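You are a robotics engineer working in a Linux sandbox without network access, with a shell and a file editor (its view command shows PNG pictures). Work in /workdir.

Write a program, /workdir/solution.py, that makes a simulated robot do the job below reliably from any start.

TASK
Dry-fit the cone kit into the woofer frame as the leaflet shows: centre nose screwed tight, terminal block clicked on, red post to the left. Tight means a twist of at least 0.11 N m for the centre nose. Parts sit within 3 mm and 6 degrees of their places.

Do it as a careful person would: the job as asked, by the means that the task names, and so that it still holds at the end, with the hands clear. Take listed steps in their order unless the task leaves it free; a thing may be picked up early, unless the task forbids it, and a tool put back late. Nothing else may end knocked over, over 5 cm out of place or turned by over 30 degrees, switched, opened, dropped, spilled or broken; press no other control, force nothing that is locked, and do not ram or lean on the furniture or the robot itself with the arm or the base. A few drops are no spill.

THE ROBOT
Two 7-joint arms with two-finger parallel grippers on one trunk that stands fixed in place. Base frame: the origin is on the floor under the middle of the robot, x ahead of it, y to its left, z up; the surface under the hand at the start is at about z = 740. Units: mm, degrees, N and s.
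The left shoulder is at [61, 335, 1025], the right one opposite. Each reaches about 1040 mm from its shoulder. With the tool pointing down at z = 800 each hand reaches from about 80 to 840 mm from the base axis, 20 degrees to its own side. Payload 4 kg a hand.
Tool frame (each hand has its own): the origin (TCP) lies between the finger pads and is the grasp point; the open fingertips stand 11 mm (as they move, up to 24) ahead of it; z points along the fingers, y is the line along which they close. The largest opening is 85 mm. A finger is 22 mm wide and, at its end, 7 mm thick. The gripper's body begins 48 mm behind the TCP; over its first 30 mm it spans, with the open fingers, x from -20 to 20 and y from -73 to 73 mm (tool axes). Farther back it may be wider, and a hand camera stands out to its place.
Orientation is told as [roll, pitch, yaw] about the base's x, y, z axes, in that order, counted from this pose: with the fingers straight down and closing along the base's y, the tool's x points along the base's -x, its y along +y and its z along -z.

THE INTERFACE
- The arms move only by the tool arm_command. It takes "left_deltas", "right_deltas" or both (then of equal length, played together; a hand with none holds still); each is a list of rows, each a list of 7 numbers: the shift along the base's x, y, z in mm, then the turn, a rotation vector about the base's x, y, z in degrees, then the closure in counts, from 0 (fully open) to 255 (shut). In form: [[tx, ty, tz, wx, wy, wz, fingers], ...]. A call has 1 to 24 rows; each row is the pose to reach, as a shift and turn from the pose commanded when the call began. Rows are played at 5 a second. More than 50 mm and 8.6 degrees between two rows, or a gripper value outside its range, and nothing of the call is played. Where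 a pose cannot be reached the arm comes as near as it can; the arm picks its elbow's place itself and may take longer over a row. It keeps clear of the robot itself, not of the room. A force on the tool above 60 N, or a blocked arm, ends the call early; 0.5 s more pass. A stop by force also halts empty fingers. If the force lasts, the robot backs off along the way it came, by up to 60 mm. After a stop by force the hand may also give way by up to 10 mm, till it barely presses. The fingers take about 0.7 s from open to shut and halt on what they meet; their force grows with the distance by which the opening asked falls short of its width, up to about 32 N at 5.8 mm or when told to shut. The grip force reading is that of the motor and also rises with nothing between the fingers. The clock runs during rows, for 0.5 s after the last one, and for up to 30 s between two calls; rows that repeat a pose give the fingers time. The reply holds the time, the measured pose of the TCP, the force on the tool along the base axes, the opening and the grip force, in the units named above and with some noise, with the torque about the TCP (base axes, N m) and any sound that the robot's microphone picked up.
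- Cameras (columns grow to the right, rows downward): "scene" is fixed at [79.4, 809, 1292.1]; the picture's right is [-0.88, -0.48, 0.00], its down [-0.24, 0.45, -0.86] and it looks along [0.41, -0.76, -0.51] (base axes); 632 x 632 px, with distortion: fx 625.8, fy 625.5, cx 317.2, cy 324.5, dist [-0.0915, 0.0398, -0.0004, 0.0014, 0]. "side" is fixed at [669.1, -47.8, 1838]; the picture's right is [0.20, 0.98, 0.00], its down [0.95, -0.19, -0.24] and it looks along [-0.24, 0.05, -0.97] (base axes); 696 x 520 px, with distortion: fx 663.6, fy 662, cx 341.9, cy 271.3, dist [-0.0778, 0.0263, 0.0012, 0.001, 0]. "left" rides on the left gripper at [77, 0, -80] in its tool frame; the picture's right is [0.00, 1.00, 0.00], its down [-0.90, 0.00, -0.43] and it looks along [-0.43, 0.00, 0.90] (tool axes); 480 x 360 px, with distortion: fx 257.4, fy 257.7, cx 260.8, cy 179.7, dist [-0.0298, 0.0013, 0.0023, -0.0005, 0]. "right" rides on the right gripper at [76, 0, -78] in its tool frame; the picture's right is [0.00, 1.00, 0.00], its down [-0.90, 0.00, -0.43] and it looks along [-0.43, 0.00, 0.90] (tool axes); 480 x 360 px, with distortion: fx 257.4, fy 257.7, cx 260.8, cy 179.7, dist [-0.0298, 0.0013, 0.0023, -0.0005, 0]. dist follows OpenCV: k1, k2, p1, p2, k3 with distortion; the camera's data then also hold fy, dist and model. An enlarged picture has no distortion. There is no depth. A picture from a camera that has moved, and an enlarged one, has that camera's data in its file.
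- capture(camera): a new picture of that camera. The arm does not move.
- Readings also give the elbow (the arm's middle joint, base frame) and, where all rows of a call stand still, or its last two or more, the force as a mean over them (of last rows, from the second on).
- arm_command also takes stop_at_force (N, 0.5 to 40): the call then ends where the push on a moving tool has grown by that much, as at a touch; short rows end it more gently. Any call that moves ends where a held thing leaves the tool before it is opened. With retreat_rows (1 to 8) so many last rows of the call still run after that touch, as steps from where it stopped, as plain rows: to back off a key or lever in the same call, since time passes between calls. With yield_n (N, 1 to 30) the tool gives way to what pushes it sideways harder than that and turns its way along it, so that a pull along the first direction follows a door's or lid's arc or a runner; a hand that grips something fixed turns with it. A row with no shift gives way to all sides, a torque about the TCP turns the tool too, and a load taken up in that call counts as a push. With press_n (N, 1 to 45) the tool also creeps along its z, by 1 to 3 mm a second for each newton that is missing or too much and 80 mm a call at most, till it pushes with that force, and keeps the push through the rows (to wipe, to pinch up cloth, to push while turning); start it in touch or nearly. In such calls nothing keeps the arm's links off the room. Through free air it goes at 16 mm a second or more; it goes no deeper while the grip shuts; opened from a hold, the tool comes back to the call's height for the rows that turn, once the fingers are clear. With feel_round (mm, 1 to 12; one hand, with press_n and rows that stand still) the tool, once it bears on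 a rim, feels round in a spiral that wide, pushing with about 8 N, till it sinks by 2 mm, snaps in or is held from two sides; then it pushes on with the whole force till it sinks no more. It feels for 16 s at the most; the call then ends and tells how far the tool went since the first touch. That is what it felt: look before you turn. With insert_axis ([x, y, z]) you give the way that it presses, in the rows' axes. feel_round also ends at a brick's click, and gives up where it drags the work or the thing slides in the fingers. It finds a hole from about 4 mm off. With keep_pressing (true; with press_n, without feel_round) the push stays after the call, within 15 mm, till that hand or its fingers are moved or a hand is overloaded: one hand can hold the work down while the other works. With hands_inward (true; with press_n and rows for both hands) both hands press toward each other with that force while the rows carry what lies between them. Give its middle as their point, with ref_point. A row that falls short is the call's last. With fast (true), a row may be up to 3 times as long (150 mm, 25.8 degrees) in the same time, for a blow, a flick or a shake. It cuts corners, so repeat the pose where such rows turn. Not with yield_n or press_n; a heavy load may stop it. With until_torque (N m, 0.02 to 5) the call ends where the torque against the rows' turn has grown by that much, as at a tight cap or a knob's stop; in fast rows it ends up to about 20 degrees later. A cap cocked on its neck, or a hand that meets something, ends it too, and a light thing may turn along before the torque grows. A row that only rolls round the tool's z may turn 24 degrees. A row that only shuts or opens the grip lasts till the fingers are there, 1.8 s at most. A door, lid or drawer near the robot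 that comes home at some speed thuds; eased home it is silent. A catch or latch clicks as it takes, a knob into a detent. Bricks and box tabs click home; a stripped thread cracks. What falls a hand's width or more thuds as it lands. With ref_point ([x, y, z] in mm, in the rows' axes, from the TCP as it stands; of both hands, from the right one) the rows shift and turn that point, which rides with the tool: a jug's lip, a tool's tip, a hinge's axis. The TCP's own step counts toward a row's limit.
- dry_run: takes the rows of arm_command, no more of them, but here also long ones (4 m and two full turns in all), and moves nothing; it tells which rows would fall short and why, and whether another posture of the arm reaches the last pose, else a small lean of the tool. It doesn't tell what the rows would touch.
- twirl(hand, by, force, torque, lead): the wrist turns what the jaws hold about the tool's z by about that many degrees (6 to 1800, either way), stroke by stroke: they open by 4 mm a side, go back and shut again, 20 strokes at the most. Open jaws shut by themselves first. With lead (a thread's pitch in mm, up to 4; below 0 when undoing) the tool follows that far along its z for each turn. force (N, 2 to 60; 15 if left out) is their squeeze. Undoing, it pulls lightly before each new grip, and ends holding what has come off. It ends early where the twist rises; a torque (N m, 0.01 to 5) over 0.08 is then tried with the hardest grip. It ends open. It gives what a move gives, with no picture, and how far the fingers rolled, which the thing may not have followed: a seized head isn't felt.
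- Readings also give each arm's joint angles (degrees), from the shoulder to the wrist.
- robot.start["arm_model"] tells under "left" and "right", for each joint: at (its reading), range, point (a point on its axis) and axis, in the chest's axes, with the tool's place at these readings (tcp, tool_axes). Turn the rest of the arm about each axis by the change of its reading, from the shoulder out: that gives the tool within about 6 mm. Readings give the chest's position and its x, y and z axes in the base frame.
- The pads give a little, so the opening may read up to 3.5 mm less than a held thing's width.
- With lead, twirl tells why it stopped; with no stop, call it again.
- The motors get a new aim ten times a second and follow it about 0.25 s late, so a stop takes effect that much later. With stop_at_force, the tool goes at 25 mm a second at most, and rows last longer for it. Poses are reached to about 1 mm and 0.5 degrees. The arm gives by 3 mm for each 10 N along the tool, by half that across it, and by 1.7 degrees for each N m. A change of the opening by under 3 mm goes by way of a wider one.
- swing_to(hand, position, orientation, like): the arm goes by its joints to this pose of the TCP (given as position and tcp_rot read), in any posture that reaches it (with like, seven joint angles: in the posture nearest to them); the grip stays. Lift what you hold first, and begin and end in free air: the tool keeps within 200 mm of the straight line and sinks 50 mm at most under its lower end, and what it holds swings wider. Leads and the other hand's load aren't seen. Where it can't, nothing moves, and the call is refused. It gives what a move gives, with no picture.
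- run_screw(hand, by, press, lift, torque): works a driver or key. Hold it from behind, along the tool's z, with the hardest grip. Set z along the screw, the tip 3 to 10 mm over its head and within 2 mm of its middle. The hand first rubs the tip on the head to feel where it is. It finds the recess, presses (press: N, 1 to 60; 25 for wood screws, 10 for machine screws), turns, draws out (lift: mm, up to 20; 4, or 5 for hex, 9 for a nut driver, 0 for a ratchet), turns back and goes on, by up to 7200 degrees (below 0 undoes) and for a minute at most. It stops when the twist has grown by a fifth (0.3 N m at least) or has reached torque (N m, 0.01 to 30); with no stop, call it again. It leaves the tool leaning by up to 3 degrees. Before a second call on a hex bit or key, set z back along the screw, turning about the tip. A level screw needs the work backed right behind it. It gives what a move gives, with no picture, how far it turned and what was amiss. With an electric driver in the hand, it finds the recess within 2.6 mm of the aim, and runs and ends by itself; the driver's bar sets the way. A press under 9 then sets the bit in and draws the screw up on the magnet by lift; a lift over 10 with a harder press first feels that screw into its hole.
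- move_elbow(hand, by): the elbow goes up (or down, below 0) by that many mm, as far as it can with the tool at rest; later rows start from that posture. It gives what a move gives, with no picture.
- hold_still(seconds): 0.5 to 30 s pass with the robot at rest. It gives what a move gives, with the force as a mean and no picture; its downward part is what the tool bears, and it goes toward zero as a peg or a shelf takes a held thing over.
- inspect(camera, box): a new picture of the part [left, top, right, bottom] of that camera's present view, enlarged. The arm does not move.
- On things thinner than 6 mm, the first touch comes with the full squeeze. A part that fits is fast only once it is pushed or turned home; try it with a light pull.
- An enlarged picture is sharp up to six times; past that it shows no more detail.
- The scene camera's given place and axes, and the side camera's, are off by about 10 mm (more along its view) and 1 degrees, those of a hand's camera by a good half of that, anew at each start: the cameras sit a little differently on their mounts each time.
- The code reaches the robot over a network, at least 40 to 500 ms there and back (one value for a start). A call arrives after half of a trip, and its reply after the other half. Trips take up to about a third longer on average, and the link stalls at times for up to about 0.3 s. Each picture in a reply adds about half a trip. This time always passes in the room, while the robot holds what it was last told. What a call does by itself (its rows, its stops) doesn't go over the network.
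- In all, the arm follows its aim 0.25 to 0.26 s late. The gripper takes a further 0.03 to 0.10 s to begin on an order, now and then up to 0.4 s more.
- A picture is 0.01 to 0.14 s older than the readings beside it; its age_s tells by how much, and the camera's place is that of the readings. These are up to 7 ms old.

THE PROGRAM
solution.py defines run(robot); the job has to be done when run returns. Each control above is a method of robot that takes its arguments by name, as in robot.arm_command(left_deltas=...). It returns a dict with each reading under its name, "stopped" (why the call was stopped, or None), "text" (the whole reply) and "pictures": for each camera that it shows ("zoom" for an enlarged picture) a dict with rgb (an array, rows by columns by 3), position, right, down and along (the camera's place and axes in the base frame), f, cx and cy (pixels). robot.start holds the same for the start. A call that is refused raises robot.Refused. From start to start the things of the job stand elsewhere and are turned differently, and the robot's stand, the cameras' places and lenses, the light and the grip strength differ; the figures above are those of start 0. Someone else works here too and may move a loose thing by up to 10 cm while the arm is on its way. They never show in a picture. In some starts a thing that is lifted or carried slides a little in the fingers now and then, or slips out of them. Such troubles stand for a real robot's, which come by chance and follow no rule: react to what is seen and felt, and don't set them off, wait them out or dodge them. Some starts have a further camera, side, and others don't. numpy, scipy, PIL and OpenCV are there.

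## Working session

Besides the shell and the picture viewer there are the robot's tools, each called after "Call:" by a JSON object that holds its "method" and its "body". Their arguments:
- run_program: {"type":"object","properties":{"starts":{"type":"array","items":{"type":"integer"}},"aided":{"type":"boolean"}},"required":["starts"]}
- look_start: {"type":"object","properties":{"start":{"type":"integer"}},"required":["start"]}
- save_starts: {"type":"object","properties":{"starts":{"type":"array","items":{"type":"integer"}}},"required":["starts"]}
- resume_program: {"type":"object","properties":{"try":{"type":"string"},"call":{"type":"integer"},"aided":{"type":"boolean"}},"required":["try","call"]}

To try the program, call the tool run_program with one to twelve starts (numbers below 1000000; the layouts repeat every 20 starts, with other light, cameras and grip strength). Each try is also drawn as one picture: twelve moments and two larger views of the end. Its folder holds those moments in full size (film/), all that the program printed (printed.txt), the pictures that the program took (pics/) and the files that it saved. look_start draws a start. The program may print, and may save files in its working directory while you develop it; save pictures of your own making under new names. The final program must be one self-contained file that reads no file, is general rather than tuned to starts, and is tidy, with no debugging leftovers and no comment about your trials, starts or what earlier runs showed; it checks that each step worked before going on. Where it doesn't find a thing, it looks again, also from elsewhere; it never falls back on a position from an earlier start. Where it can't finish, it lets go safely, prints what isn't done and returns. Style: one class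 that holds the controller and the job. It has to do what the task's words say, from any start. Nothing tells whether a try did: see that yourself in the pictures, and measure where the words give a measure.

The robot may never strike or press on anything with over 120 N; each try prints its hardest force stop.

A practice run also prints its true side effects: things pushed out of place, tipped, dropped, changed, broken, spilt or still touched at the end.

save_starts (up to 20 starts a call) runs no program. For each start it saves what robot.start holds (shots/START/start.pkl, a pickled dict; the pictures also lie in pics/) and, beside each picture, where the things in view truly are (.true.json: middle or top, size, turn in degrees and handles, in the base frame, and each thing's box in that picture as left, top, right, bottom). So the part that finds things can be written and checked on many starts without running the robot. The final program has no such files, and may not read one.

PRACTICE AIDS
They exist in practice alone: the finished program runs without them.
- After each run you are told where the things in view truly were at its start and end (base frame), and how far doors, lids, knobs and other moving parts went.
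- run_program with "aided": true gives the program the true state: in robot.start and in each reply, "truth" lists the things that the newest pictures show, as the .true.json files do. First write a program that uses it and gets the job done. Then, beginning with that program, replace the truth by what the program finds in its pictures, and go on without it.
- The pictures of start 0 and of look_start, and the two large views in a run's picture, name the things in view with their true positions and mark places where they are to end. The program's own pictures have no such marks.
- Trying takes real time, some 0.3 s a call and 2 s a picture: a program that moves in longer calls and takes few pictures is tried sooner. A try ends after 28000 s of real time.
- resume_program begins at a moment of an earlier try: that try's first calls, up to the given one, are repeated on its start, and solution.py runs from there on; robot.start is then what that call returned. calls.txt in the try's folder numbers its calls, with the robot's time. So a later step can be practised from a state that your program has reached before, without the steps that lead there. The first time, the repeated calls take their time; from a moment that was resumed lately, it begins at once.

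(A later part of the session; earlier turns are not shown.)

```bash
cd /workdir && sed -n 1,420p src/p3.py
```

```text
# ---------------------------------------------------------------- the hand's shape

def print(*a, say=print, **k):  #D
    say(*a, file=open('dbg.txt', 'a'), **k)  #D
    if str(a[0])[:2] in ('##', 'Th', 'St'): say(*a, **k)  #D
SIDE = {"left": 1, "right": -1}
OTHER = {"left": "right", "right": "left"}
WRIST_BEHIND_TCP = 309.5
WRIST_NEAREST, WRIST_FARTHEST = 245.0, 722.0      # from the shoulder
FINGER_HALF_WIDTH = 11.0
EASY_POSTURE = [5, 15, -10, 80, 3, 85, 80]        # joint angles: elbow up, wrist in the middle of its range


def tip_reach(opening):
    """How far the fingertips stand ahead of the TCP."""
    return np.interp(opening, [0, 9, 18, 35, 52, 70, 85], [24.0, 24.4, 24.2, 23.2, 20.6, 16.2, 11.0])


def wrist_of(tool):
    return apply(tool, [0, 0, -WRIST_BEHIND_TCP])


def hand_boxes(opening):
    """The hand in tool axes, as boxes with rounded edges: low corner, high corner and radius."""
    inner, tip, half = opening / 2, tip_reach(opening), FINGER_HALF_WIDTH
    link, knuckle = inner + 31, max(inner + 31, 67)
    return [((-half, inner, tip - 40), (half, inner + 8, tip), 0),
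            ((-half, -inner - 8, tip - 40), (half, -inner, tip), 0),
            ((-18, -inner - 22, -50), (18, inner + 22, tip - 36), 0),
            ((-18, -link, -50), (18, link, tip - 44), 0),
            ((-18, -(link + knuckle) / 2, -60), (18, (link + knuckle) / 2, -36), 0),
            ((-20, -knuckle, -90), (20, knuckle, -50), 0),
            ((0, 0, -400), (0, 0, -118), 47),
            ((82, 0, -90), (82, 0, -90), 22),
            ((40, -46, -175), (72, 46, -140), 0),
            ((-62, -20, -135), (-40, 20, -90), 0)]


def clearance(tool, boxes, obstacles):
    """The least distance between boxes that ride on the tool and the obstacles' points."""
    points = apply(np.linalg.inv(tool), obstacles)
    return min(norm(points - np.clip(points, low, high)).min() - radius for low, high, radius in boxes)


def lowest(tool, boxes):
    """The height of the lowest point of boxes that ride on the tool."""
    return tool[2, 3] + min(np.minimum(tool[2, :3] * low, tool[2, :3] * high).sum() - radius
                            for low, high, radius in boxes)


def leaflet_body():
    """Points on the leaning board and on the two open ends of its stand."""
    sheet = cuboid((0, -LEAFLET_HALF_WIDTH, 0), (LEAFLET_SLOPE[0], LEAFLET_HALF_WIDTH, 0), 9.0)
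    sheet[:, 2] = sheet[:, 0] * LEAFLET_SLOPE[2] / LEAFLET_SLOPE[0]
    ends = sheet[abs(sheet[:, 1]) == LEAFLET_HALF_WIDTH]
    return np.vstack([sheet, *(ends * [1, 1, share] for share in np.arange(0, 1, 0.1))])


def coordinates(tool, near):
    """A tool pose as x, y, z, yaw, pitch and roll, with the yaw wound to within half a turn of near."""
    roll, pitch, yaw = Rotation.from_matrix(tool[:3, :3] @ TOOL_DOWN).as_euler("xyz", degrees=True)
    return np.array([*tool[:3, 3], near + wrapped(yaw - near), pitch, roll])


def tool_at(point):
    return tool_pose(point[:3], *point[3:])


def next_row(before, point):
    """The coordinates nearest to point whose shift and turn from those before are within what one row allows."""
    shift, turn = np.split(point - before, 2)
    return before + np.append(shift / max(1, norm(shift) / 49), turn / max(1, abs(turn).sum() / 8.5))


def grip_pose(part, yaw, pitch=0.0, roll=0.0):
    """The tool pose, in the part's axes, that grips it at its origin; leaning, the tips keep off the table."""
    tool = tool_pose([0, 0, part.tips], yaw, pitch, roll) @ pose_of([0, 0, -tip_reach(part.width)])
    fingers = hand_boxes(part.width + part.spare)[:2]
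    return shifted(tool, max(0, part.tips - 2 - lowest(tool, fingers)) * UP)


def grips_for(part, manner):
    """Ways to grip a part, in its own axes, each with a cost that is zero for the plain ones.

    The manner is "plain", "perched" for a part that lies askew on the frame, or "slanted" for a mere pinch.
    """
    holds = part.holds if manner == "perched" or part.name == ARC.name else ()
    spots = [(np.eye(4), 0), *((hold, 6 + norm(hold[:2, 3]) / 7) for hold in holds)]
    yaws = range(0, 360, 15) if manner == "slanted" or part.closing is None else (part.closing + 90, part.closing - 90)
    if manner == "plain":
        leans = [(0, 0, 0)] + (part.closing is not None) * [(-20, 0, 16), (20, 0, 16), (0, -10, 17), (0, 10, 17)]
    else:
        pitches = (-45, -30, 30, 45) if manner == "slanted" else (-35, -20, 0, 20, 35)
        leans = [(pitch, 0, abs(pitch) * (0.2 if manner == "slanted" else 0.45)) for pitch in pitches]
    return [(spot @ grip_pose(part, yaw, pitch, roll), cost + lean_cost)
            for spot, cost in spots for yaw in yaws for pitch, roll, lean_cost in leans]


def backed_off(tool, by, manner):
    """A tool pose on the way in to a grip: straight above a plain one, else along the fingers."""
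    return shifted(tool, by * (UP if manner == "plain" else -tool[:3, 2]))


def drawn_out(tool, by):
    """A slanted tool pose, drawn back along the table."""
    return shifted(tool, 2 * UP - by * tool[:3, 2] * [1, 1, 0] / norm(tool[:2, 2]))


def thing(part, pose, quality=1.0):
    return SimpleNamespace(part=part, pose=pose, quality=quality)


def body_of(item):
    return apply(item.pose, item.part.body)


def covers(item, spot):
    """Whether a part leaves no room for another one at this spot of the table."""
    core = item.part.radius if item.part.closing is None else 12
    return norm(item.pose[:3, 3] - spot) < core or norm((body_of(item) - spot)[:, :2]).min() < 9


# ---------------------------------------------------------------- the robot and its job

GENTLE, FIRM = 3.0, 7.5                           # by how much the opening falls short: to carry, to push
PINCH_SPARE = 32.0                                # the extra opening for a part that lies askew to the fingers
HOVER = 35.0                                      # how high a fallen part is lifted to swing it upright
BLOCKED = -70.0                                   # a grip with less merit can't be had
THREAD_PITCH, THREAD_TURNS = 1.0, 5.9
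NOSE_TORQUE, NOSE_TORQUE_ENOUGH = 0.18, 0.15      # N m
SELF_SEATING = (COIL, SPIDER, WOOFER, TREBLE)     # once over the centre post, they drop into their seats


class WooferJob:
    """The controller and the job. A RuntimeError means that the job cannot go on."""

    def __init__(self, robot):
        start = robot.start
        self.robot, self.state = robot, start
        self.aim = {hand: self.reading(hand) for hand in SIDE}
        self.opening = {hand: 85.0 for hand in SIDE}
        self.mount = {hand: np.zeros(6) for hand in SIDE}
        self.balance = {hand: np.ones(3) for hand in SIDE}
        self.camera_seat = {hand: np.linalg.inv(self.tool(hand)) @ self.view_of(hand, start["pictures"][hand]).given
                            for hand in SIDE}
        self.shoulder = {hand: np.add(start["chest position"], start["arm_model"][hand]["point"][1]) for hand in SIDE}
        self.hand = None            # the hand at work; the other one is parked
        self.load = None            # the part in its fingers, in tool axes
        self.loose = []             # the parts still to be fitted, in the base frame
        self.fitted = []            # the parts in place, in the frame's axes
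        self.frame = {}             # the frame's pose as each hand's own readings give it
        self.fixtures = np.zeros((0, 3))
        self.table = None           # the corners of an area that is surely table
        self.bad_grips = []         # hands and tool poses that did not get their part
        self.wariness = 1.0         # of doubtful matches; it wears off during a search
        self.sounds = ""
        np.set_printoptions(suppress=True, linewidth=200)  #D

    # ------------------------------------------------------------ moving

    def reading(self, hand):
        """The measured tool pose. Its yaw counts whole turns of the wrist, as the last joint tells them."""
        position = np.array(self.state[hand + "_position"], float)
        roll, pitch, yaw = self.state[hand + "_tcp_rot"]
        forearm = wrist_of(tool_pose(position, yaw, pitch, roll)) - self.state[hand + "_elbow"]
        last_joint = self.state[hand + "_joint angles"][6]
        wound = np.degrees(np.arctan2(forearm[1], forearm[0])) + SIDE[hand] * (180 - last_joint)
        return np.array([*position, wound + wrapped(yaw - wound), pitch, roll])

    def tool(self, hand):
        return tool_at(self.reading(hand))

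    def easy_yaw(self, hand, position):
        """The yaw at which the wrist is in the middle of its range; it turns 155 degrees either way."""
        away = position - self.shoulder[hand]
        return np.degrees(np.arctan2(away[1], away[0])) + SIDE[hand] * 174

    def within_reach(self, hand, tool):
        """The tool pose, leaning about its TCP as far as the arm's reach makes necessary."""
        axis = np.cross(tool[:3, 3] - self.shoulder[hand], UP)
        lean = cv2.Rodrigues(np.radians(0.25) * axis / norm(axis))[0]
        tool = tool.copy()
        for _ in range(140):
            reach = norm(wrist_of(tool) - self.shoulder[hand])
            if WRIST_NEAREST <= reach <= WRIST_FARTHEST:
                break
            tool[:3, :3] = (lean if reach > WRIST_FARTHEST else lean.T) @ tool[:3, :3]
        return tool

    def lean_for(self, hand, tool):
        return tilt_of(np.linalg.inv(tool) @ self.within_reach(hand, tool))

    def merit(self, hand, tool, boxes, obstacles, wish=None):
        """How good a tool pose is: its room up to 20 mm, less the lean and the turn that it takes."""
        leaning, easy = self.within_reach(hand, tool), self.easy_yaw(hand, tool[:3, 3])
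        sideways, lean = np.degrees(norm((leaning - tool)[:3, 1:3].T))
        yaw = coordinates(tool, easy)[3]
        turn = abs(yaw - (self.aim[hand][3] if wish is None else wish))
        room = clearance(leaning, boxes, obstacles)
        return (min(room, 20) + 3 * min(room - 4, 0) - 0.01 * turn - 0.3 * lean - 2 * sideways
                - 100 * (room < 1 or abs(yaw - easy) > 156))

    def accept(self, reply):
        self.state = reply
        self.sounds += str(reply.get("heard") or "")

    def rows_for(self, hand, path):
        """The named argument that takes the hand from its commanded pose along a path of coordinates."""
        start = self.aim[hand]
        closure = np.interp(self.opening[hand], [0, 9, 18.3, 35, 52.3, 85], [255, 230, 200, 150, 100, 0])
        rows, before = [], np.zeros(3)
        for point in path:
            turn = Rotation.from_matrix(tool_at(point)[:3, :3] @ tool_at(start)[:3, :3].T).as_rotvec(degrees=True)
            before = turn * (1 - 360 / norm(turn)) if norm(turn - before) > 180 else turn
            rows.append([*(point - start)[:3], *before, closure])
        return {hand + "_deltas": np.array(rows).tolist()}

    def reachable_path(self, hand, points):
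        return [coordinates(self.within_reach(hand, tool_at(point)), point[3]) for point in points]

    def can_follow(self, hand, tools):
        """Whether the arm, going up and across from where it is, can hover over these tool poses in turn."""
        stops = [coordinates(shifted(tool, HOVER * UP), self.easy_yaw(hand, tool[:3, 3])) for tool in tools]
        stops = [*(np.array([*end[:2], stops[0][2] + 100, *end[3:]]) for end in (self.aim[hand], stops[0])), *stops]
        path = self.reachable_path(hand, np.vstack([np.linspace(a, b, 6) for a, b in zip(stops, stops[1:])]))
        reply = self.robot.dry_run(**self.rows_for(hand, path))
        if 'short' in reply['text']: print('   dry', stops[-1].round(), reply['text'][28:120])  #D
        return "every row is in reach" in reply["text"]

    def play(self, hand, path, **options):
        """Sends one call's rows and follows the commanded pose. True if nothing stopped the call."""
        start, path = self.aim[hand], list(accumulate(path, next_row, initial=self.aim[hand]))[1:]
        self.accept(self.robot.arm_command(**self.rows_for(hand, path), **options))
        now, way, text = self.reading(hand), path[-1] - start, self.state["text"]
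        fell_short = "out of reach" in text
        if fell_short: print('   SHORT', hand, self.state['t'], now.round(), (now - path[-1]).round(), text[text.index('out of reach') + 48:][:110].split(chr(10))[0])  #D
        if "row's line" in text and norm(way[:3]) > 1 and not fell_short:
            self.aim[hand] = start + way * ((now - start)[:3] @ way[:3]) / (way[:3] @ way[:3])
        elif self.state["stopped"] or "commanded pose" in text or fell_short:
            self.aim[hand] = now
            if not options or 'left the tool' in text: print('   STOP', hand, self.state['t'], now.round(1), self.state[hand + '_width'], self.state['stopped'], self.state.get('heard'))  #D
        elif "press_n" in options:
            self.aim[hand] = now - np.append(0.3 * self.state[hand + "_contact_force"][2] * UP, np.zeros(3))
        else:
            at_rest = len(path) > 1 and np.array_equal(path[-1], path[-2])
            self.aim[hand] = path[-1] + at_rest * np.where(abs(now - path[-1]) > 2.5, 1.0, 0.25) * (now - path[-1])
            if at_rest and abs(now - path[-1]).max() > 3.5: print('   OFF', hand, self.state['t'], (now - path[-1]).round(1), self.state[hand + '_joint angles'])  #D
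        self.ext = getattr(self, 'ext', [0, 0]); self.ext = [min(self.ext[0], self.state['right_elbow'][1]), max(self.ext[1], abs(self.state[hand + '_joint angles'][6]))]  #D
        return not self.state["stopped"]

    def raise_elbow(self, hand):
        """Brings the elbow back up where it has swung out to the side, toward a wall for example."""
        axis = wrist_of(self.tool(hand)) - self.shoulder[hand]
        axis /= norm(axis)
        upper_arm = self.state[hand + "_elbow"] - self.shoulder[hand]
        spoke = upper_arm - axis * (upper_arm @ axis)
        highest = norm(spoke) * norm(axis[:2])
        if spoke[2] < min(0.85 * highest, highest - 12):
            e = np.array(self.state[hand + '_elbow'])  #D
            self.accept(self.robot.move_elbow(hand=hand, by=highest - spoke[2] - 3))
            print('   ELBOW', hand, self.state['t'], e, round(highest - spoke[2]), self.state[hand + '_elbow'], (self.reading(hand) - self.aim[hand]).round(1), self.state['stopped'])  #D

    def is_twisted(self, hand):
        """Whether the shoulder or the wrist is turned over, so that the arm is near the end of its range."""
        angles = self.state[hand + "_joint angles"]
        return max(abs(angles[0]), abs(angles[4])) > 115

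    def restore_posture(self, hand):
        """Swings the arm into its easy posture, high above the table."""
        print('   UNFLIP', hand, self.state['t'], self.state[hand + '_joint angles'])  #D
        self.move(hand, np.array([*self.aim[hand][:2], 1080, self.aim[hand][3], 0, 0]))
        for aside in (250, 100, 400):
            with suppress(self.robot.Refused):
                self.accept(self.robot.swing_to(hand=hand, position=[450, SIDE[hand] * aside, 1080],
                                                orientation=[0, 0, SIDE[hand] * 90], like=EASY_POSTURE))
                break
        self.aim[hand] = self.reading(hand)
        print('   UNFLIPPED', aside, self.state['t'], self.state[hand + '_joint angles'], self.state['stopped'])  #D

    def move(self, hand, goal, step=38.0, rest=1, **options):
        """Goes straight to goal, a tool pose or its coordinates. True if nothing stopped it."""
        start = self.aim[hand]
        goal = coordinates(goal, start[3]) if goal.ndim == 2 else goal
        way = goal - start
        length = max(norm(way[:3]) / step, abs(way[3:]).sum() / 7.8)
        calls = int(max(length / 19, norm(way[:3]) / 340, norm(way[4:]) / 28)) + 1
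        count = int(length / calls) + 1
        speeds = np.ones(count) if options or length < 1 else np.array([0.4, *np.ones(count - 1), 0.45, 0.15])
        for call in range(calls):
            if norm((wrist_of(tool_at(goal)) - wrist_of(tool_at(start)))[:2]) > 60 or way[2] < -60 and call == 0:
                self.raise_elbow(hand)
            shares = (call + np.cumsum(speeds) / speeds.sum()) / calls
            path = self.reachable_path(hand, start + shares[:, None] * way)
            if not self.play(hand, path + path[-1:] * rest * (call == calls - 1), **options):
                return False
        return True

    def settle(self, hand, tool):
        """Goes to a tool pose close by, and again while the arm stands off to the side."""
        for _ in range(3):
            if not self.move(hand, tool, step=10) or norm((self.tool(hand) - tool)[:2, 3]) < 0.7:
                break

    def rise(self, hand, by, **options):
        return self.move(hand, shifted(tool_at(self.aim[hand]), by * UP), **options)

    def set_fingers(self, hand, opening):
        self.opening[hand] = opening
        self.play(hand, [self.aim[hand]])

    def obstacles(self, hand, but=None):
        on_frame = np.vstack([FRAME_BODY, *map(body_of, self.fitted)])
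        return np.vstack([self.fixtures, apply(self.frame[hand], on_frame),
                          *(body_of(item) for item in self.loose if item is not but)])

    def outline_of_hand(self, hand):
        boxes = hand_boxes(max(self.opening[hand], self.state[hand + "_width"]))
        if self.load:
            boxes.append((body_of(self.load).min(0), body_of(self.load).max(0), 0))
        return boxes

    def carrying_height(self, hand, tool):
        """The TCP's height at which the hand, turned like tool, passes over the frame and all on it."""
        top = max([POST_Z, *(body_of(item)[:, 2].max() for item in self.fitted)])
        return self.frame[hand][2, 3] + top + 22 + tool[2, 3] - lowest(tool, self.outline_of_hand(hand))

    def travel(self, hand, tool, rest=2):
        """Goes up, across and down to a tool pose, by the first way that keeps clear of all that is known.

        Below the carrying height it feels its way down. True if it got there.
        """
        if self.is_twisted(hand):
            self.restore_posture(hand)
        goal = coordinates(tool, self.easy_yaw(hand, tool[:3, 3]))
        boxes, obstacles = self.outline_of_hand(hand), self.obstacles(hand)
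        floor = max(self.carrying_height(hand, end) for end in (tool, self.tool(hand)))
        best, way = -np.inf, None
        for higher, nearer in ((0, 0), (0, 70), (60, 0), (60, 70), (0, 150), (60, 150), (190, 70)):
            first, last = (np.array([*end[:2], max(end[2], floor + higher), *end[3:]])
                           for end in (self.aim[hand], goal))
            detour = [np.array([max(min(end[0], 400), end[0] - nearer), *end[1:]]) for end in (first, last)]
            stops = [first, *detour, last]
            points = np.vstack([np.linspace(a, b, 24 if norm(b - a) else 1) for a, b in zip(stops, stops[1:])])
            room = np.array([clearance(tool_at(point), boxes, obstacles) for point in points])
            if room.min() > best:
                best, way = room.min(), stops
            if room.min() >= min(16, room[0] - 1, room[-1] - 1):
                break
        if best < 16 or higher or nearer: print('   way', higher, nearer, round(best))  #D
        for stop, before in zip(way, [self.aim[hand], *way]):
            if norm(stop - before) > 0.01 and not self.move(hand, stop, rest=rest * (norm(stop - goal) < 0.01)):
                return False
        if way[-1][2] > goal[2] and not self.move(hand, goal, step=6, rest=rest, stop_at_force=6):
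            return False
        return norm((self.reading(hand) - goal)[:3]) < 15

    def park(self, hand):
        self.opening[hand] = 85.0
        aside = np.clip(self.frame[hand][1, 3] + SIDE[hand] * 400, -420, 420)
        self.travel(hand, tool_pose([400, aside, 1010], SIDE[hand] * 90), rest=0)

    def take_turn(self, hand):
        """Lets this hand work, with the other one out of the way."""
        if self.hand != hand:
            self.park(OTHER[hand])
            self.hand = hand

    def misses_at(self, position):
        """The hand of each grip that was tried in vain near this place."""
        return [hand for hand, tool in self.bad_grips if norm((tool[:3, 3] - position)[:2]) < 40]

    def hand_for(self, position):
        """The hand that reaches this place and the frame with less lean, or else with less ado."""
        def effort(hand):
            away = (self.frame[hand][:3, 3] - self.shoulder[hand]) * [1, 1, 0]
            far_side = self.frame[hand][:3, 3] + ARC_MIDDLE * away / norm(away) + 105 * UP
            misses = self.misses_at(position).count(hand)
            return (1000 * self.lean_for(hand, tool_pose(position + 30 * UP)) - SIDE[hand] * position[1]
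                    + 300 * self.lean_for(hand, tool_pose(far_side)) + 200 * (hand != self.hand) + 900 * (misses // 2))

        return min(SIDE, key=effort)

    # ------------------------------------------------------------ looking

    def view_of(self, hand, picture):
        return make_view(picture, self.mount[hand], self.balance[hand])

    def zoom(self, hand, box):
        self.zooms = getattr(self, 'zooms', -1) + 1  #D
        reply = self.robot.inspect(camera=hand, box=[int(round(side)) for side in box])
        self.last_truth = reply.get('truth', [])  #D
        return reply["pictures"]["zoom"]

    def photo(self, hand, points, margin):
        """A view from the hand's camera, enlarged to show the points and so many mm round them."""
        whole = self.view_of(hand, self.robot.start["pictures"][hand])
        whole.pose = nudged(self.tool(hand) @ self.camera_seat[hand], self.mount[hand])
        size = np.array(whole.image.shape[1::-1], float)
        pixels = project(whole, points[:, None] + margin * heading(np.arange(0, 360, 30.0))).reshape(-1, 2)
        low, high = pixels.min(0), pixels.max(0)
        half = size * np.clip(((high - low) / size).max(), 1 / 5, 1) / 2
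        spot = np.clip((low + high) / 2, half, size - half)
        return self.view_of(hand, self.zoom(hand, [*(spot - half), *(spot + half)]))

    def look_at(self, hand, point, radius, distance, ahead, aside=0.0, pitch=0.0, yaw=None):
        """Takes the camera to where point lies that far off, so many degrees ahead and aside, for a view."""
        sight = np.array([-np.tan(np.radians(ahead)), np.tan(np.radians(aside)), 1.0])
        offset = distance * sight / norm(sight) + CAMERA_IN_TOOL
        yaw = self.aim[hand][3] if yaw is None else yaw
        self.opening[hand], obstacles = 85.0, self.obstacles(hand)
        tools = [tool_pose(point, yaw + turn, pitch) @ pose_of(-offset) for turn in np.arange(-180, 180, 15)]
        self.travel(hand, max(tools, key=lambda tool: self.merit(hand, tool, hand_boxes(85), obstacles, yaw)))
        return self.photo(hand, point[None], radius)

    def shade(self, hand, behind_load=False):
        """A test for points that the fingers, and if asked their load, hide from the camera."""
        tool, width = self.tool(hand), self.state[hand + "_width"]
        to_tool = np.linalg.inv(tool)
```

```bash
cd /workdir && sed -n 420,780p src/p3.py
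```

```text
        to_tool = np.linalg.inv(tool)

        def hidden(view, points):
            shares = np.linspace(0, 0.8, 60)[:, None, None]
            x, y, z = np.moveaxis(apply(to_tool, points + shares * (view.pose[:3, 3] - points)), -1, 0)
            back = tip_reach(width) - z
            covered = ((abs(x) < 12.5 + 8 * (back > 36)) & (back > -1.5) & (abs(y) < width / 2 + 10 + 0.6 * back)
                       & (abs(y) > (width / 2 - 1) * (back < 45))).any(0)
            return covered | behind(view, points, apply(tool, body_of(self.load))) if behind_load else covered

        return hidden

    def survey(self):
        """Views of the whole table: each hand looks from its own side and from the middle."""
        views = {}
        for hand in SIDE:
            self.opening[hand] = 85.0
            self.rise(hand, max(0, 1000 - self.aim[hand][2]), rest=0)
            if self.is_twisted(hand):
                self.restore_posture(hand)
            self.move(hand, np.array([500, SIDE[hand] * 310, 1110, SIDE[hand] * 90, 0, 0]), rest=2)
        for hand in SIDE:
            pictures = []
            for aside in (310, 30):
                self.move(hand, np.array([500, SIDE[hand] * aside, 1110, SIDE[hand] * 90, 0, 0]), rest=2)
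                pictures += [self.zoom(hand, box) for box in ((0, 0, 330, 250), (150, 0, 480, 250))]
            if hand == "left":
                self.move(hand, np.array([400, 400, 1050, 90, 0, 0]), rest=0)
            table = [plan_view(view, np.array([500, view.pose[1, 3], TABLE_Z]), 130, 6)
                     for view in (self.view_of(hand, picture) for picture in pictures)]
            self.balance[hand] *= TABLE_RGB / np.median(np.vstack([colours[seen] for colours, _, seen in table]), 0)
            views[hand] = [self.view_of(hand, picture) for picture in pictures]
        self.hand = "right"
        return views

    def calibrate_hand(self, hand):
        """Finds how the hand's camera is mounted, from views of the empty frame. True if they agree."""
        self.take_turn(hand)
        views, sightings, middle = [], [], self.frame[hand][:3, 3]
        for yaw, distance, ahead, aside, pitch in ((70, 260, 14, -20, 0), (60, 210, 14, 20, 22), (150, 260, 14, 20, 0),
                                                   (210, 210, 14, -18, -10), (125, 165, 18, 0, 0)):
            view = self.look_at(hand, middle + RIM_Z * UP, 115, distance, ahead, aside, pitch, SIDE[hand] * yaw)
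            pose, quality = find_frame(view, middle, 36, EMPTY_FRAME, np.arange(0.86, 1.15, 0.04))
            self.qs = getattr(self, 'qs', []) + [round(float(quality), 2)]  #D
            if quality > 0.3:
                views.append(view)
                sightings.append(pose)
        if len(views) < 4:
            return False
        mount, frame, error = calibrate(views, sightings)
        print('MOUNT', hand, mount.round(2).tolist(), 'FRAME', frame[:3, 3].round(2).tolist(), round(yaw_of(frame), 2), round(error, 3), self.qs[-5:])  #D
        if error < 0.6:
            self.mount[hand], self.frame[hand] = mount, frame
        return error < 0.6

    def missing(self, part):
        known = sum(item.part.name == part.name for item in self.loose + self.fitted)
        return sum(step.name == part.name for step in STEPS) - known

    def forget(self, item):
        self.loose = [other for other in self.loose if other is not item]
        self.fitted = [other for other in self.fitted if other is not item]

    def is_credible(self, item, least):
        """Whether a match is good enough. It takes more for a fallen part, and where grips have been in vain."""
        doubts = 0.08 * is_fallen(item.part) + 0.04 * len(self.misses_at(item.pose[:3, 3]))
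        return item.quality / item.part.trust > least + self.wariness * doubts

    def note_parts(self, views, kinds):
        """Adds parts of these kinds that rest on the table to the loose ones, the best matches first."""
        frame = self.frame[self.hand][:3, 3]
        found = [thing(part, pose, quality * part.trust) for part in kinds for view in views
                 for pose, quality in find_parts(view, part, frame[2])]
        for item in sorted(found, key=lambda item: (item.part.name == NOSE.name, -item.quality)):
            spot = item.pose[:3, 3]
            taken = norm(spot - frame) < 55 or any(covers(other, spot) for other in self.loose)
            if self.missing(item.part) and self.is_credible(item, 0.45) and not taken and abs(spot - frame)[1] < 530:
                self.loose.append(item)

    def get_bearings(self):
        """Finds the frame and the leaflet, calibrates both cameras and lists the parts."""
        for _ in range(3):
            views = self.survey()
            both = views["left"] + views["right"]
            frame, quality = max((find_frame(view, np.array([500, 0, TABLE_Z]), 240, EMPTY_FRAME, (0.96, 1.0, 1.04))
                                  for view in both), key=lambda fit: fit[1])
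            frame[2, 3] = TABLE_Z
            self.frame = {hand: frame for hand in SIDE}
            leaflet = find_leaflet(both, frame)
            if leaflet is not None:
                self.fixtures = apply(leaflet, leaflet_body())
            if quality > 0.35 and all(self.calibrate_hand(hand) for hand in ("right", "left")):
                break
        else:
            raise RuntimeError("the frame was not found")
        for hand in SIDE:
            for view in views[hand]:
                view.pose = nudged(view.given, self.mount[hand])
        self.note_parts(both, KIT.values())
        self.table = cv2.convexHull(np.float32(self.obstacles(self.hand)[len(self.fixtures):, :2]))
        print('LOOSE', self.state['t'], [(i.part.name[:6], *i.pose[:2, 3].round().astype(int).tolist(), round(float(i.quality), 2)) for i in self.loose], leaflet is not None and leaflet[:2, 3].round())  #D

    def frame_model(self):
        """The frame as it looks now. The treble cone and the block make up for the edges that are hidden."""
        edges = [FRAME.edges, *(placed(BLOCK.model, item.pose).edges for item in self.fitted if item.part is BLOCK)]
        if self.has_fitted(NOSE):
            edges.append(ring(TREBLE.radius, TREBLE.seat + TREBLE.height, -LIGHT, count=96))
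        return shape(edges, covers=[body_of(item) for item in self.fitted if item.part in (NOSE, ARC)])

    def update_frame(self, hand, pose):
        change = pose[:3, 3] - self.frame[hand][:3, 3]
        self.frame = {each: pose_of(self.frame[each][:3, 3] + change, yaw_of(pose)) for each in SIDE}

    def see_frame(self, hand, side=0):
        """Measures the frame anew with the empty hand, looking round for it if it has moved. Gives the view.

        The tab shows best at a side of the picture: side 0 takes the smaller turn of the hand, 1 the larger.
        """
        yaws = yaw_of(self.frame[hand]) + SIDE[hand] * np.array([90, 270])
        yaw = sorted(yaws, key=lambda each: abs(each - self.aim[hand][3]))[side]
        for attempt in range(4):
            if attempt:
                middle = self.frame[hand][:3, 3]
                view = self.look_at(hand, middle + RIM_Z * UP, 220, 320, 15, yaw=yaw + 90 * (attempt - 1))
                pose, quality = find_frame(view, middle, 130, self.frame_model(), yaws=range(-42, 43, 6))
                print('   wide frame', pose[:3, 3].round(1), yaw_of(pose).round(1), quality, self.picno('wide'))  #D
                if quality > 0.4:
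                    self.update_frame(hand, pose)
            view = self.look_at(hand, self.frame[hand][:3, 3] + RIM_Z * UP, 112, 230, 15, yaw=yaw)
            fits = [fit_model([view], self.frame_model(), self.frame[hand] @ pose_of([0, 0, 0], twist),
                              [4, 4, 0, 0, 0, 3], hidden=self.shade(hand)) for twist in (0, -4, 4, -9, 9)]
            pose, quality = max(fits, key=lambda fit: fit[1] - 0.02 * abs(yaw_of(fit[0]) - yaw_of(self.frame[hand])))
            self.dbg = f'frame q{quality:.2f} {(pose[:2, 3] - self.frame[hand][:2, 3]).round(1)} {yaw_of(pose):.1f}'  #D
            if quality > 0.45 - 0.03 * attempt:
                self.update_frame(hand, pose)
                return view
            print('   ', self.dbg, self.picno('noframe'))  #D
        raise RuntimeError("the frame was lost from sight")

    def measure_frame(self, hand):
        """Sees where the frame stands under the load. False if it is not about where it was."""
        view = self.photo(hand, apply(self.frame[hand], [RIM_Z * UP]), 110)
        pose, quality = best_fit([view], self.frame_model(), round_about(self.frame[hand], 2), [1.5, 1.5, 0, 0, 0, 0.3],
                                 (2, 1, 0.6), self.shade(hand, behind_load=True))
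        print(f'   frame q{quality:.2f}', (pose[:2, 3] - self.frame[hand][:2, 3]).round(1), round(yaw_of(pose) - yaw_of(self.frame[hand]), 1), 'yaw', round(self.aim[hand][3]), self.picno('frame'))  #D
        if quality > 0.38:
            self.update_frame(hand, pose)
        return quality > 0.38

    def sits_in(self, view, item):
        """Whether a view of the frame shows the part in its place."""
        part, start = item.part, self.frame[self.hand] @ item.pose
        pose, quality = best_fit([view], part.fitted_model, round_about(start, 2),
                                 [2, 2, 0, 0, 0, 0 if part.closing is None else 2], (2, 1, 0.6), self.shade(self.hand))
        o = np.linalg.inv(start) @ pose; print(f'   check {part.name[:6]} q{quality:.2f}', o[:2, 3].round(1), round(yaw_of(o), 1), has_colour(view, part, pose), self.dbg, self.picno('check'))  #D
        return quality > part.match and norm((pose - start)[:2, 3]) < part.leeway and has_colour(view, part, pose)

    def astray(self, items):
        """Measures the frame and tells which of these fitted parts are not seen in their places from either side."""
        for side in (0, 1):
            view = self.see_frame(self.hand, side)
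            items = [item for item in items if not self.sits_in(view, item)]
            if not items:
                break
        return items

    def note_perched(self, kinds):
        """Adds a part of these kinds to the loose ones if it has come to rest on the frame."""
        views = [self.see_frame(self.hand, 0)]
        self.picno('perched0')  #D
        views.append(self.see_frame(self.hand, 1))
        frame, name, found = self.frame[self.hand], kinds[0].name, []
        known = [*(apply(frame, body_of(item)) for item in self.fitted if item.part.name == name),
                 *(body_of(item) for item in self.loose), np.zeros(3)]
        over_places = [frame @ shifted(place, rise * UP) for place in self.places_for(kinds[0])
                       for rise in np.arange(0, kinds[0].entry - place[2, 3] + 6, 6)]
        for part in kinds:
            starts = likely_poses(views, part, frame, np.vstack(known)) + over_places * (part is kinds[0])
            spread = [5, 5, 5, 10, 10, 0 if part.closing is None else 10]
            for start in starts:
                pose, quality = fit_model(views, part.model, start, spread, (5, 3, 1.5, 0.8, 0.6))
                found.append(thing(part, pose, (quality - max(doubt(view, part, pose) for view in views)) * part.trust))
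        item = max(found, key=lambda item: self.is_credible(item, 0.38) + item.quality - 0.002 * tilt_of(item.pose))
        print('   perched', [(round(float(i.quality), 2), *(apply(i.pose, (i.part.body.min(0) + i.part.body.max(0)) / 2) - frame[:3, 3]).round().astype(int).tolist(), int(tilt_of(i.pose))) for i in [max((f for f in found if f.part is k), key=lambda f: f.quality) for k in kinds]], self.picno('perched'), [(*map(int, t['centre'] - frame[:3, 3]), t['tilt']) for t in self.last_truth if t['name'] == name and norm((t['centre'] - frame[:3, 3])[:2]) < 130])  #D
        if self.is_credible(item, 0.38) and self.is_perched(item):
            self.loose.append(item)

    def peer(self, spot, kinds, ahead, yaw=None, side=0):
        """Looks round a spot of the table for a missing part, so many degrees off the vertical."""
        if self.missing(kinds[0]):
            point = np.array([*spot[:2], self.frame[self.hand][2, 3]])
            hand = self.hand_for(point)
            self.take_turn(hand)
            yaw = self.easy_yaw(hand, point) + SIDE[hand] * side if yaw is None else yaw
            self.note_parts([self.look_at(hand, point, 170 - 2 * (ahead - 13), 340, ahead, yaw=yaw)], kinds)
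            print('   search', kinds[0].name, spot.round(), ahead, [(i.pose[:2, 3].round(), round(yaw_of(i.pose)), [k is i.part for k in kinds].index(True), round(float(i.quality), 2)) for i in self.loose if i.part.name == kinds[0].name], self.picno('search'))  #D

    def search(self, part, spots):
        """Looks for a part, standing or fallen: where it has been, on the frame, under its rim and all over."""
        kinds = [part, *(each for each in FALLEN if each.name == part.name)]
        for attempt, side in enumerate((-120, 120, 0)):
            self.wariness = 1 - attempt / 2
            for spot in spots:
                self.peer(spot, kinds, 13, side=side)
            if self.missing(part) and spots:
                self.note_perched(kinds)
            if self.missing(part) and (attempt or not spots):
                views = self.survey()
                self.loose = []
                self.note_parts(views["left"] + views["right"], [*KIT.values(), *kinds[1:]])
                print('   search all', part.name, [(i.pose[:2, 3].round(), [k is i.part for k in kinds].index(True), round(float(i.quality), 2)) for i in self.loose if i.part.name == part.name], self.picno('search'))  #D
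            for bearing in np.arange(30.0 * attempt, 360, 60) if attempt else ():
                self.peer(self.frame[self.hand][:3, 3] + 50 * heading(bearing), kinds, 38, yaw=bearing - 180)

    # ------------------------------------------------------------ picking up and putting down

    def holding(self, hand):
        width = self.state[hand + "_width"]
        return (abs(width - self.load.part.width) < 3.6 and width > self.opening[hand] + 1.2
                and "left the tool" not in (self.state["stopped"] or ""))

    def squeeze(self, hand, by):
        """Sets how hard the load is held. True if it is."""
        self.set_fingers(hand, self.load.part.width - by)
        print('   squeeze', by, self.state[hand + '_width'], self.state[hand + '_grip_force'], end='')  #D
        return self.holding(hand)

    def best_grip(self, hand, item, manner="plain"):
        """The grip, in the part's axes, that has most room on its way in and has not failed yet; and its merit."""
        boxes = hand_boxes(item.part.width + (PINCH_SPARE if manner == "slanted" else item.part.spare))
        obstacles = self.obstacles(hand, but=None if manner == "slanted" else item)
        obstacles = np.vstack([obstacles[norm((obstacles - item.pose[:3, 3])[:, :2]) < 330], np.zeros(3)])
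        rated = []
        for grip, cost in grips_for(item.part, manner):
            tool = item.pose @ grip
            tries = sum(norm((tool - bad)[:3, 3]) < 8 and tool[:3, 0] @ bad[:3, 0] > 0.8 for _, bad in self.bad_grips)
            sight = norm((apply(tool, 0.7 * CAMERA_IN_TOOL) - self.frame[hand][:3, 3])[:2])
            if manner == "perched":
                cost += 0.5 * (180 - tilt_of(tool))
            elif sight < RIM_RADIUS + 0.7 * item.part.radius:
                cost += 7           # the rim would hide the part from the camera
            way = [backed_off(tool, by, manner) for by in (0, 35, 70)]
            if manner == "slanted":
                cost += 20 - min(20, *(clearance(drawn_out(tool, by), boxes, obstacles) for by in (40, 65, 90)))
            rated.append((grip, min(self.merit(hand, stop, boxes, obstacles) for stop in way) - cost - 12 * tries))
        return max(rated, key=lambda pair: pair[1])

    def is_perched(self, item):
        return item.pose[2, 3] > self.frame[self.hand][2, 3] + 5

    def is_hemmed_in(self, hand, item):
        """Whether a part can be reached at a slant but not from above, by the room there is or by the misses."""
        blocked = self.best_grip(hand, item)[1] < BLOCKED or len(self.misses_at(item.pose[:3, 3])) % 3 == 2
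        return blocked and not self.is_perched(item) and self.best_grip(hand, item, "slanted")[1] > BLOCKED

    def pick(self, hand, item):
        """Grips a part and makes it the load. False if it is not where it was thought to be, or not caught."""
        part, pose, manner = item.part, item.pose, "perched" if self.is_perched(item) else "plain"
        grip, merit = self.best_grip(hand, item, manner)  #D
        grip, _ = self.best_grip(hand, item, manner)
        self.opening[hand], over = part.width + part.spare, part.height - part.tips
        room = clearance(item.pose @ grip, hand_boxes(self.opening[hand]), self.obstacles(hand, item))  #D
        self.bad_grips.append((hand, pose @ grip))
        if not self.travel(hand, backed_off(pose @ grip, over + 12, manner)):
            print('   no way', self.reading(hand).round(1), self.state['stopped'])  #D
            return False
        print(part.name, hand, 't', self.state['t'], 'at', self.aim[hand].round(), 'grip', coordinates(grip, 0).round(), 'room', round(room), round(merit), manner, end=' ')  #D
        if manner == "plain":
            pose, quality = best_fit([self.photo(hand, body_of(item), 20)], part.model, round_about(pose, 4),
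                                     [8, 8, 0, 0, 0, 0 if part.closing is None else 8], hidden=self.shade(hand))
            print(f'look q{quality:.2f}', (pose[:2, 3] - item.pose[:2, 3]).round(1), self.picno('look'))  #D
            if quality < 0.45:
                return False
        self.move(hand, backed_off(pose @ grip, over + 4, manner), step=10, rest=0)
        self.move(hand, pose @ grip, step=5, stop_at_force=4)
        if norm(self.reading(hand)[:3] - (pose @ grip)[:3, 3]) > (3 if manner == "plain" else 10):
            print('   blocked', self.reading(hand).round(1), (pose @ grip)[:3, 3].round(1), bool(self.state['stopped']))  #D
            return False
        if manner == "perched": print('short by', (self.reading(hand)[:3] - (pose @ grip)[:3, 3]).round(1))  #D
        if self.state["stopped"]:
            self.rise(hand, 1, rest=0)
        if not self.grip(hand, part, pose):
            print('   not held', self.state[hand + '_width'], self.state[hand + '_grip_force'])  #D
            return False
        self.bad_grips.pop()
        return True

    def drag_clear(self, hand, item):
        """Reaches in at a slant for a part that can't be gripped from above and draws it out. Tells where to."""
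        grip, merit = self.best_grip(hand, item, "slanted")  #D
        grip, _ = self.best_grip(hand, item, "slanted")
        tool, self.opening[hand] = item.pose @ grip, item.part.width + PINCH_SPARE
        self.bad_grips.append((hand, tool))
        print('   drag', item.part.name, hand, self.state['t'], item.pose[:2, 3].round(), coordinates(tool, 0).round(), round(merit))  #D
        if self.travel(hand, shifted(tool, -110 * tool[:3, 2]), rest=0):
            self.move(hand, tool, step=5, stop_at_force=3)
            print('   in', (self.reading(hand)[:3] - tool[:3, 3]).round(1), self.state[hand + '_joint angles'], self.state[hand + '_elbow'], bool(self.state['stopped']))  #D
            if norm(self.reading(hand)[:3] - tool[:3, 3]) < 6:
                self.set_fingers(hand, 0)
                self.move(hand, drawn_out(tool, 70), step=5, stop_at_force=6)
                print('   out', self.state[hand + '_width'], (self.reading(hand)[:3] - tool[:3, 3]).round(1), self.state[hand + '_elbow'], bool(self.state['stopped']))  #D
                self.set_fingers(hand, item.part.width + PINCH_SPARE)
            self.move(hand, self.tool(hand) @ pose_of([0, 0, -110]), step=15, rest=0)
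        self.restore_posture(hand)
        return drawn_out(tool, 40)[:3, 3]

    def grip(self, hand, part, pose):
        """Makes the part at that pose the load; the fingers centre it and square it up. True if they hold it."""
        held, tips = np.linalg.inv(self.tool(hand)) @ pose, tip_reach(part.width) * UP
        held = pose_of(tips, roll=np.degrees(np.arcsin(held[1, 2])) * np.sign(held[2, 2])) @ shifted(held, -tips)
        aside = held[1, 3] + (np.sign(held[1, 0]) - held[1, 0]) * ARC_MIDDLE * (part is ARC)
        self.load = thing(part, shifted(held, [0, -aside, 0]))
        return self.squeeze(hand, GENTLE)

    def measure_load(self, hand):
        """Sees where the part lies between the fingers. False if it is not seen at its depth and lean."""
        part, tool = self.load.part, self.tool(hand)
        view, turn = self.photo(hand, apply(tool, body_of(self.load)), 8), 0 if part.closing is None else 3
        starts = [tool @ pose_of([shift, 0, 0], yaw) for shift in (0, -2, 2, -4, 4, -6, 6) for yaw in {0, -turn, turn}]
        model, hidden = placed(part.model, self.load.pose), self.shade(hand)
        fits = [fit_model([view], model, start, [2, 2, 0, 0, 0, turn], (2, 1, 0.6), hidden) for start in starts]
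        pose, quality = max(fits, key=lambda fit: fit[1] - 0.025 * norm((fit[0] - tool)[:3, 3]))
        print('   hand', self.state[hand + '_width'], f'q{quality:.2f}', (np.linalg.inv(tool) @ pose)[:2, 3].round(1), yaw_of(np.linalg.inv(tool) @ pose).round(1), self.true_load(hand, pose @ self.load.pose), self.picno('hand'))  #D
        if quality > 0.45:
            self.load.pose = np.linalg.inv(tool) @ pose @ self.load.pose
        return quality > 0.45

    def true_load(self, hand, pose):  #D
        b = apply(pose, self.load.part.body); c = apply(pose, (self.load.part.body.min(0) + self.load.part.body.max(0)) / 2)  #D
        ts = [t for t in self.last_truth if t['name'] == self.load.part.name and norm(t['centre'] - c) < 40]  #D
        return [f"true {(self.tool(hand)[:3, :3].T @ (t['centre'] - c)).round(0)} tilt {t['tilt']}" for t in ts[:1]]  #D

    def let_go(self, hand):
        """Opens the fingers by as much as there is room for and draws them up."""
        if self.load:
            part, self.load = self.load.part, None
            self.set_fingers(hand, part.width + min(part.spare, 8))
        self.rise(hand, max(0, self.carrying_height(hand, self.tool(hand)) - self.aim[hand][2]), step=25, rest=0)

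    def free_spot(self, hand, grips):
        """A pose on the table where the load has room, and so has the hand in each of these grips.

        The arm leans its hand best when it is well stretched and the wrist swings sideways, toward the other arm.
        """
        part, obstacles, leans = self.load.part, self.obstacles(hand), min(map(tilt_of, grips)) < 155
        corners, table_z = self.table[:, 0], self.frame[hand][2, 3]

        def inset(spot):
            return cv2.pointPolygonTest(self.table, spot[:2].tolist(), True)

        def crowding(point):
            other_arm = np.linspace(self.shoulder[OTHER[hand]], self.aim[OTHER[hand]][:3], 8)
            return max(240 - norm((other_arm - point)[:, :2]).min(), 0)

        def appeal(spot):
            both_reach = all(self.lean_for(each, tool_pose(spot + 30 * UP)) < 0.1 for each in SIDE)
            room = min(norm((obstacles - spot)[:, :2]).min() - part.radius, 90)
            stretch = norm((spot - self.shoulder[hand])[:2])
            awkward = max(stretch - 580, 0) + leans * (max(460 - stretch, 0) + max(SIDE[hand] * spot[1] - 230, 0))
            return (room + 30 * both_reach - 0.05 * norm((spot - self.aim[hand][:3])[:2]) - 0.3 * awkward
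                    - 0.6 * crowding(spot) + 0.5 * min(inset(spot), 80))
```

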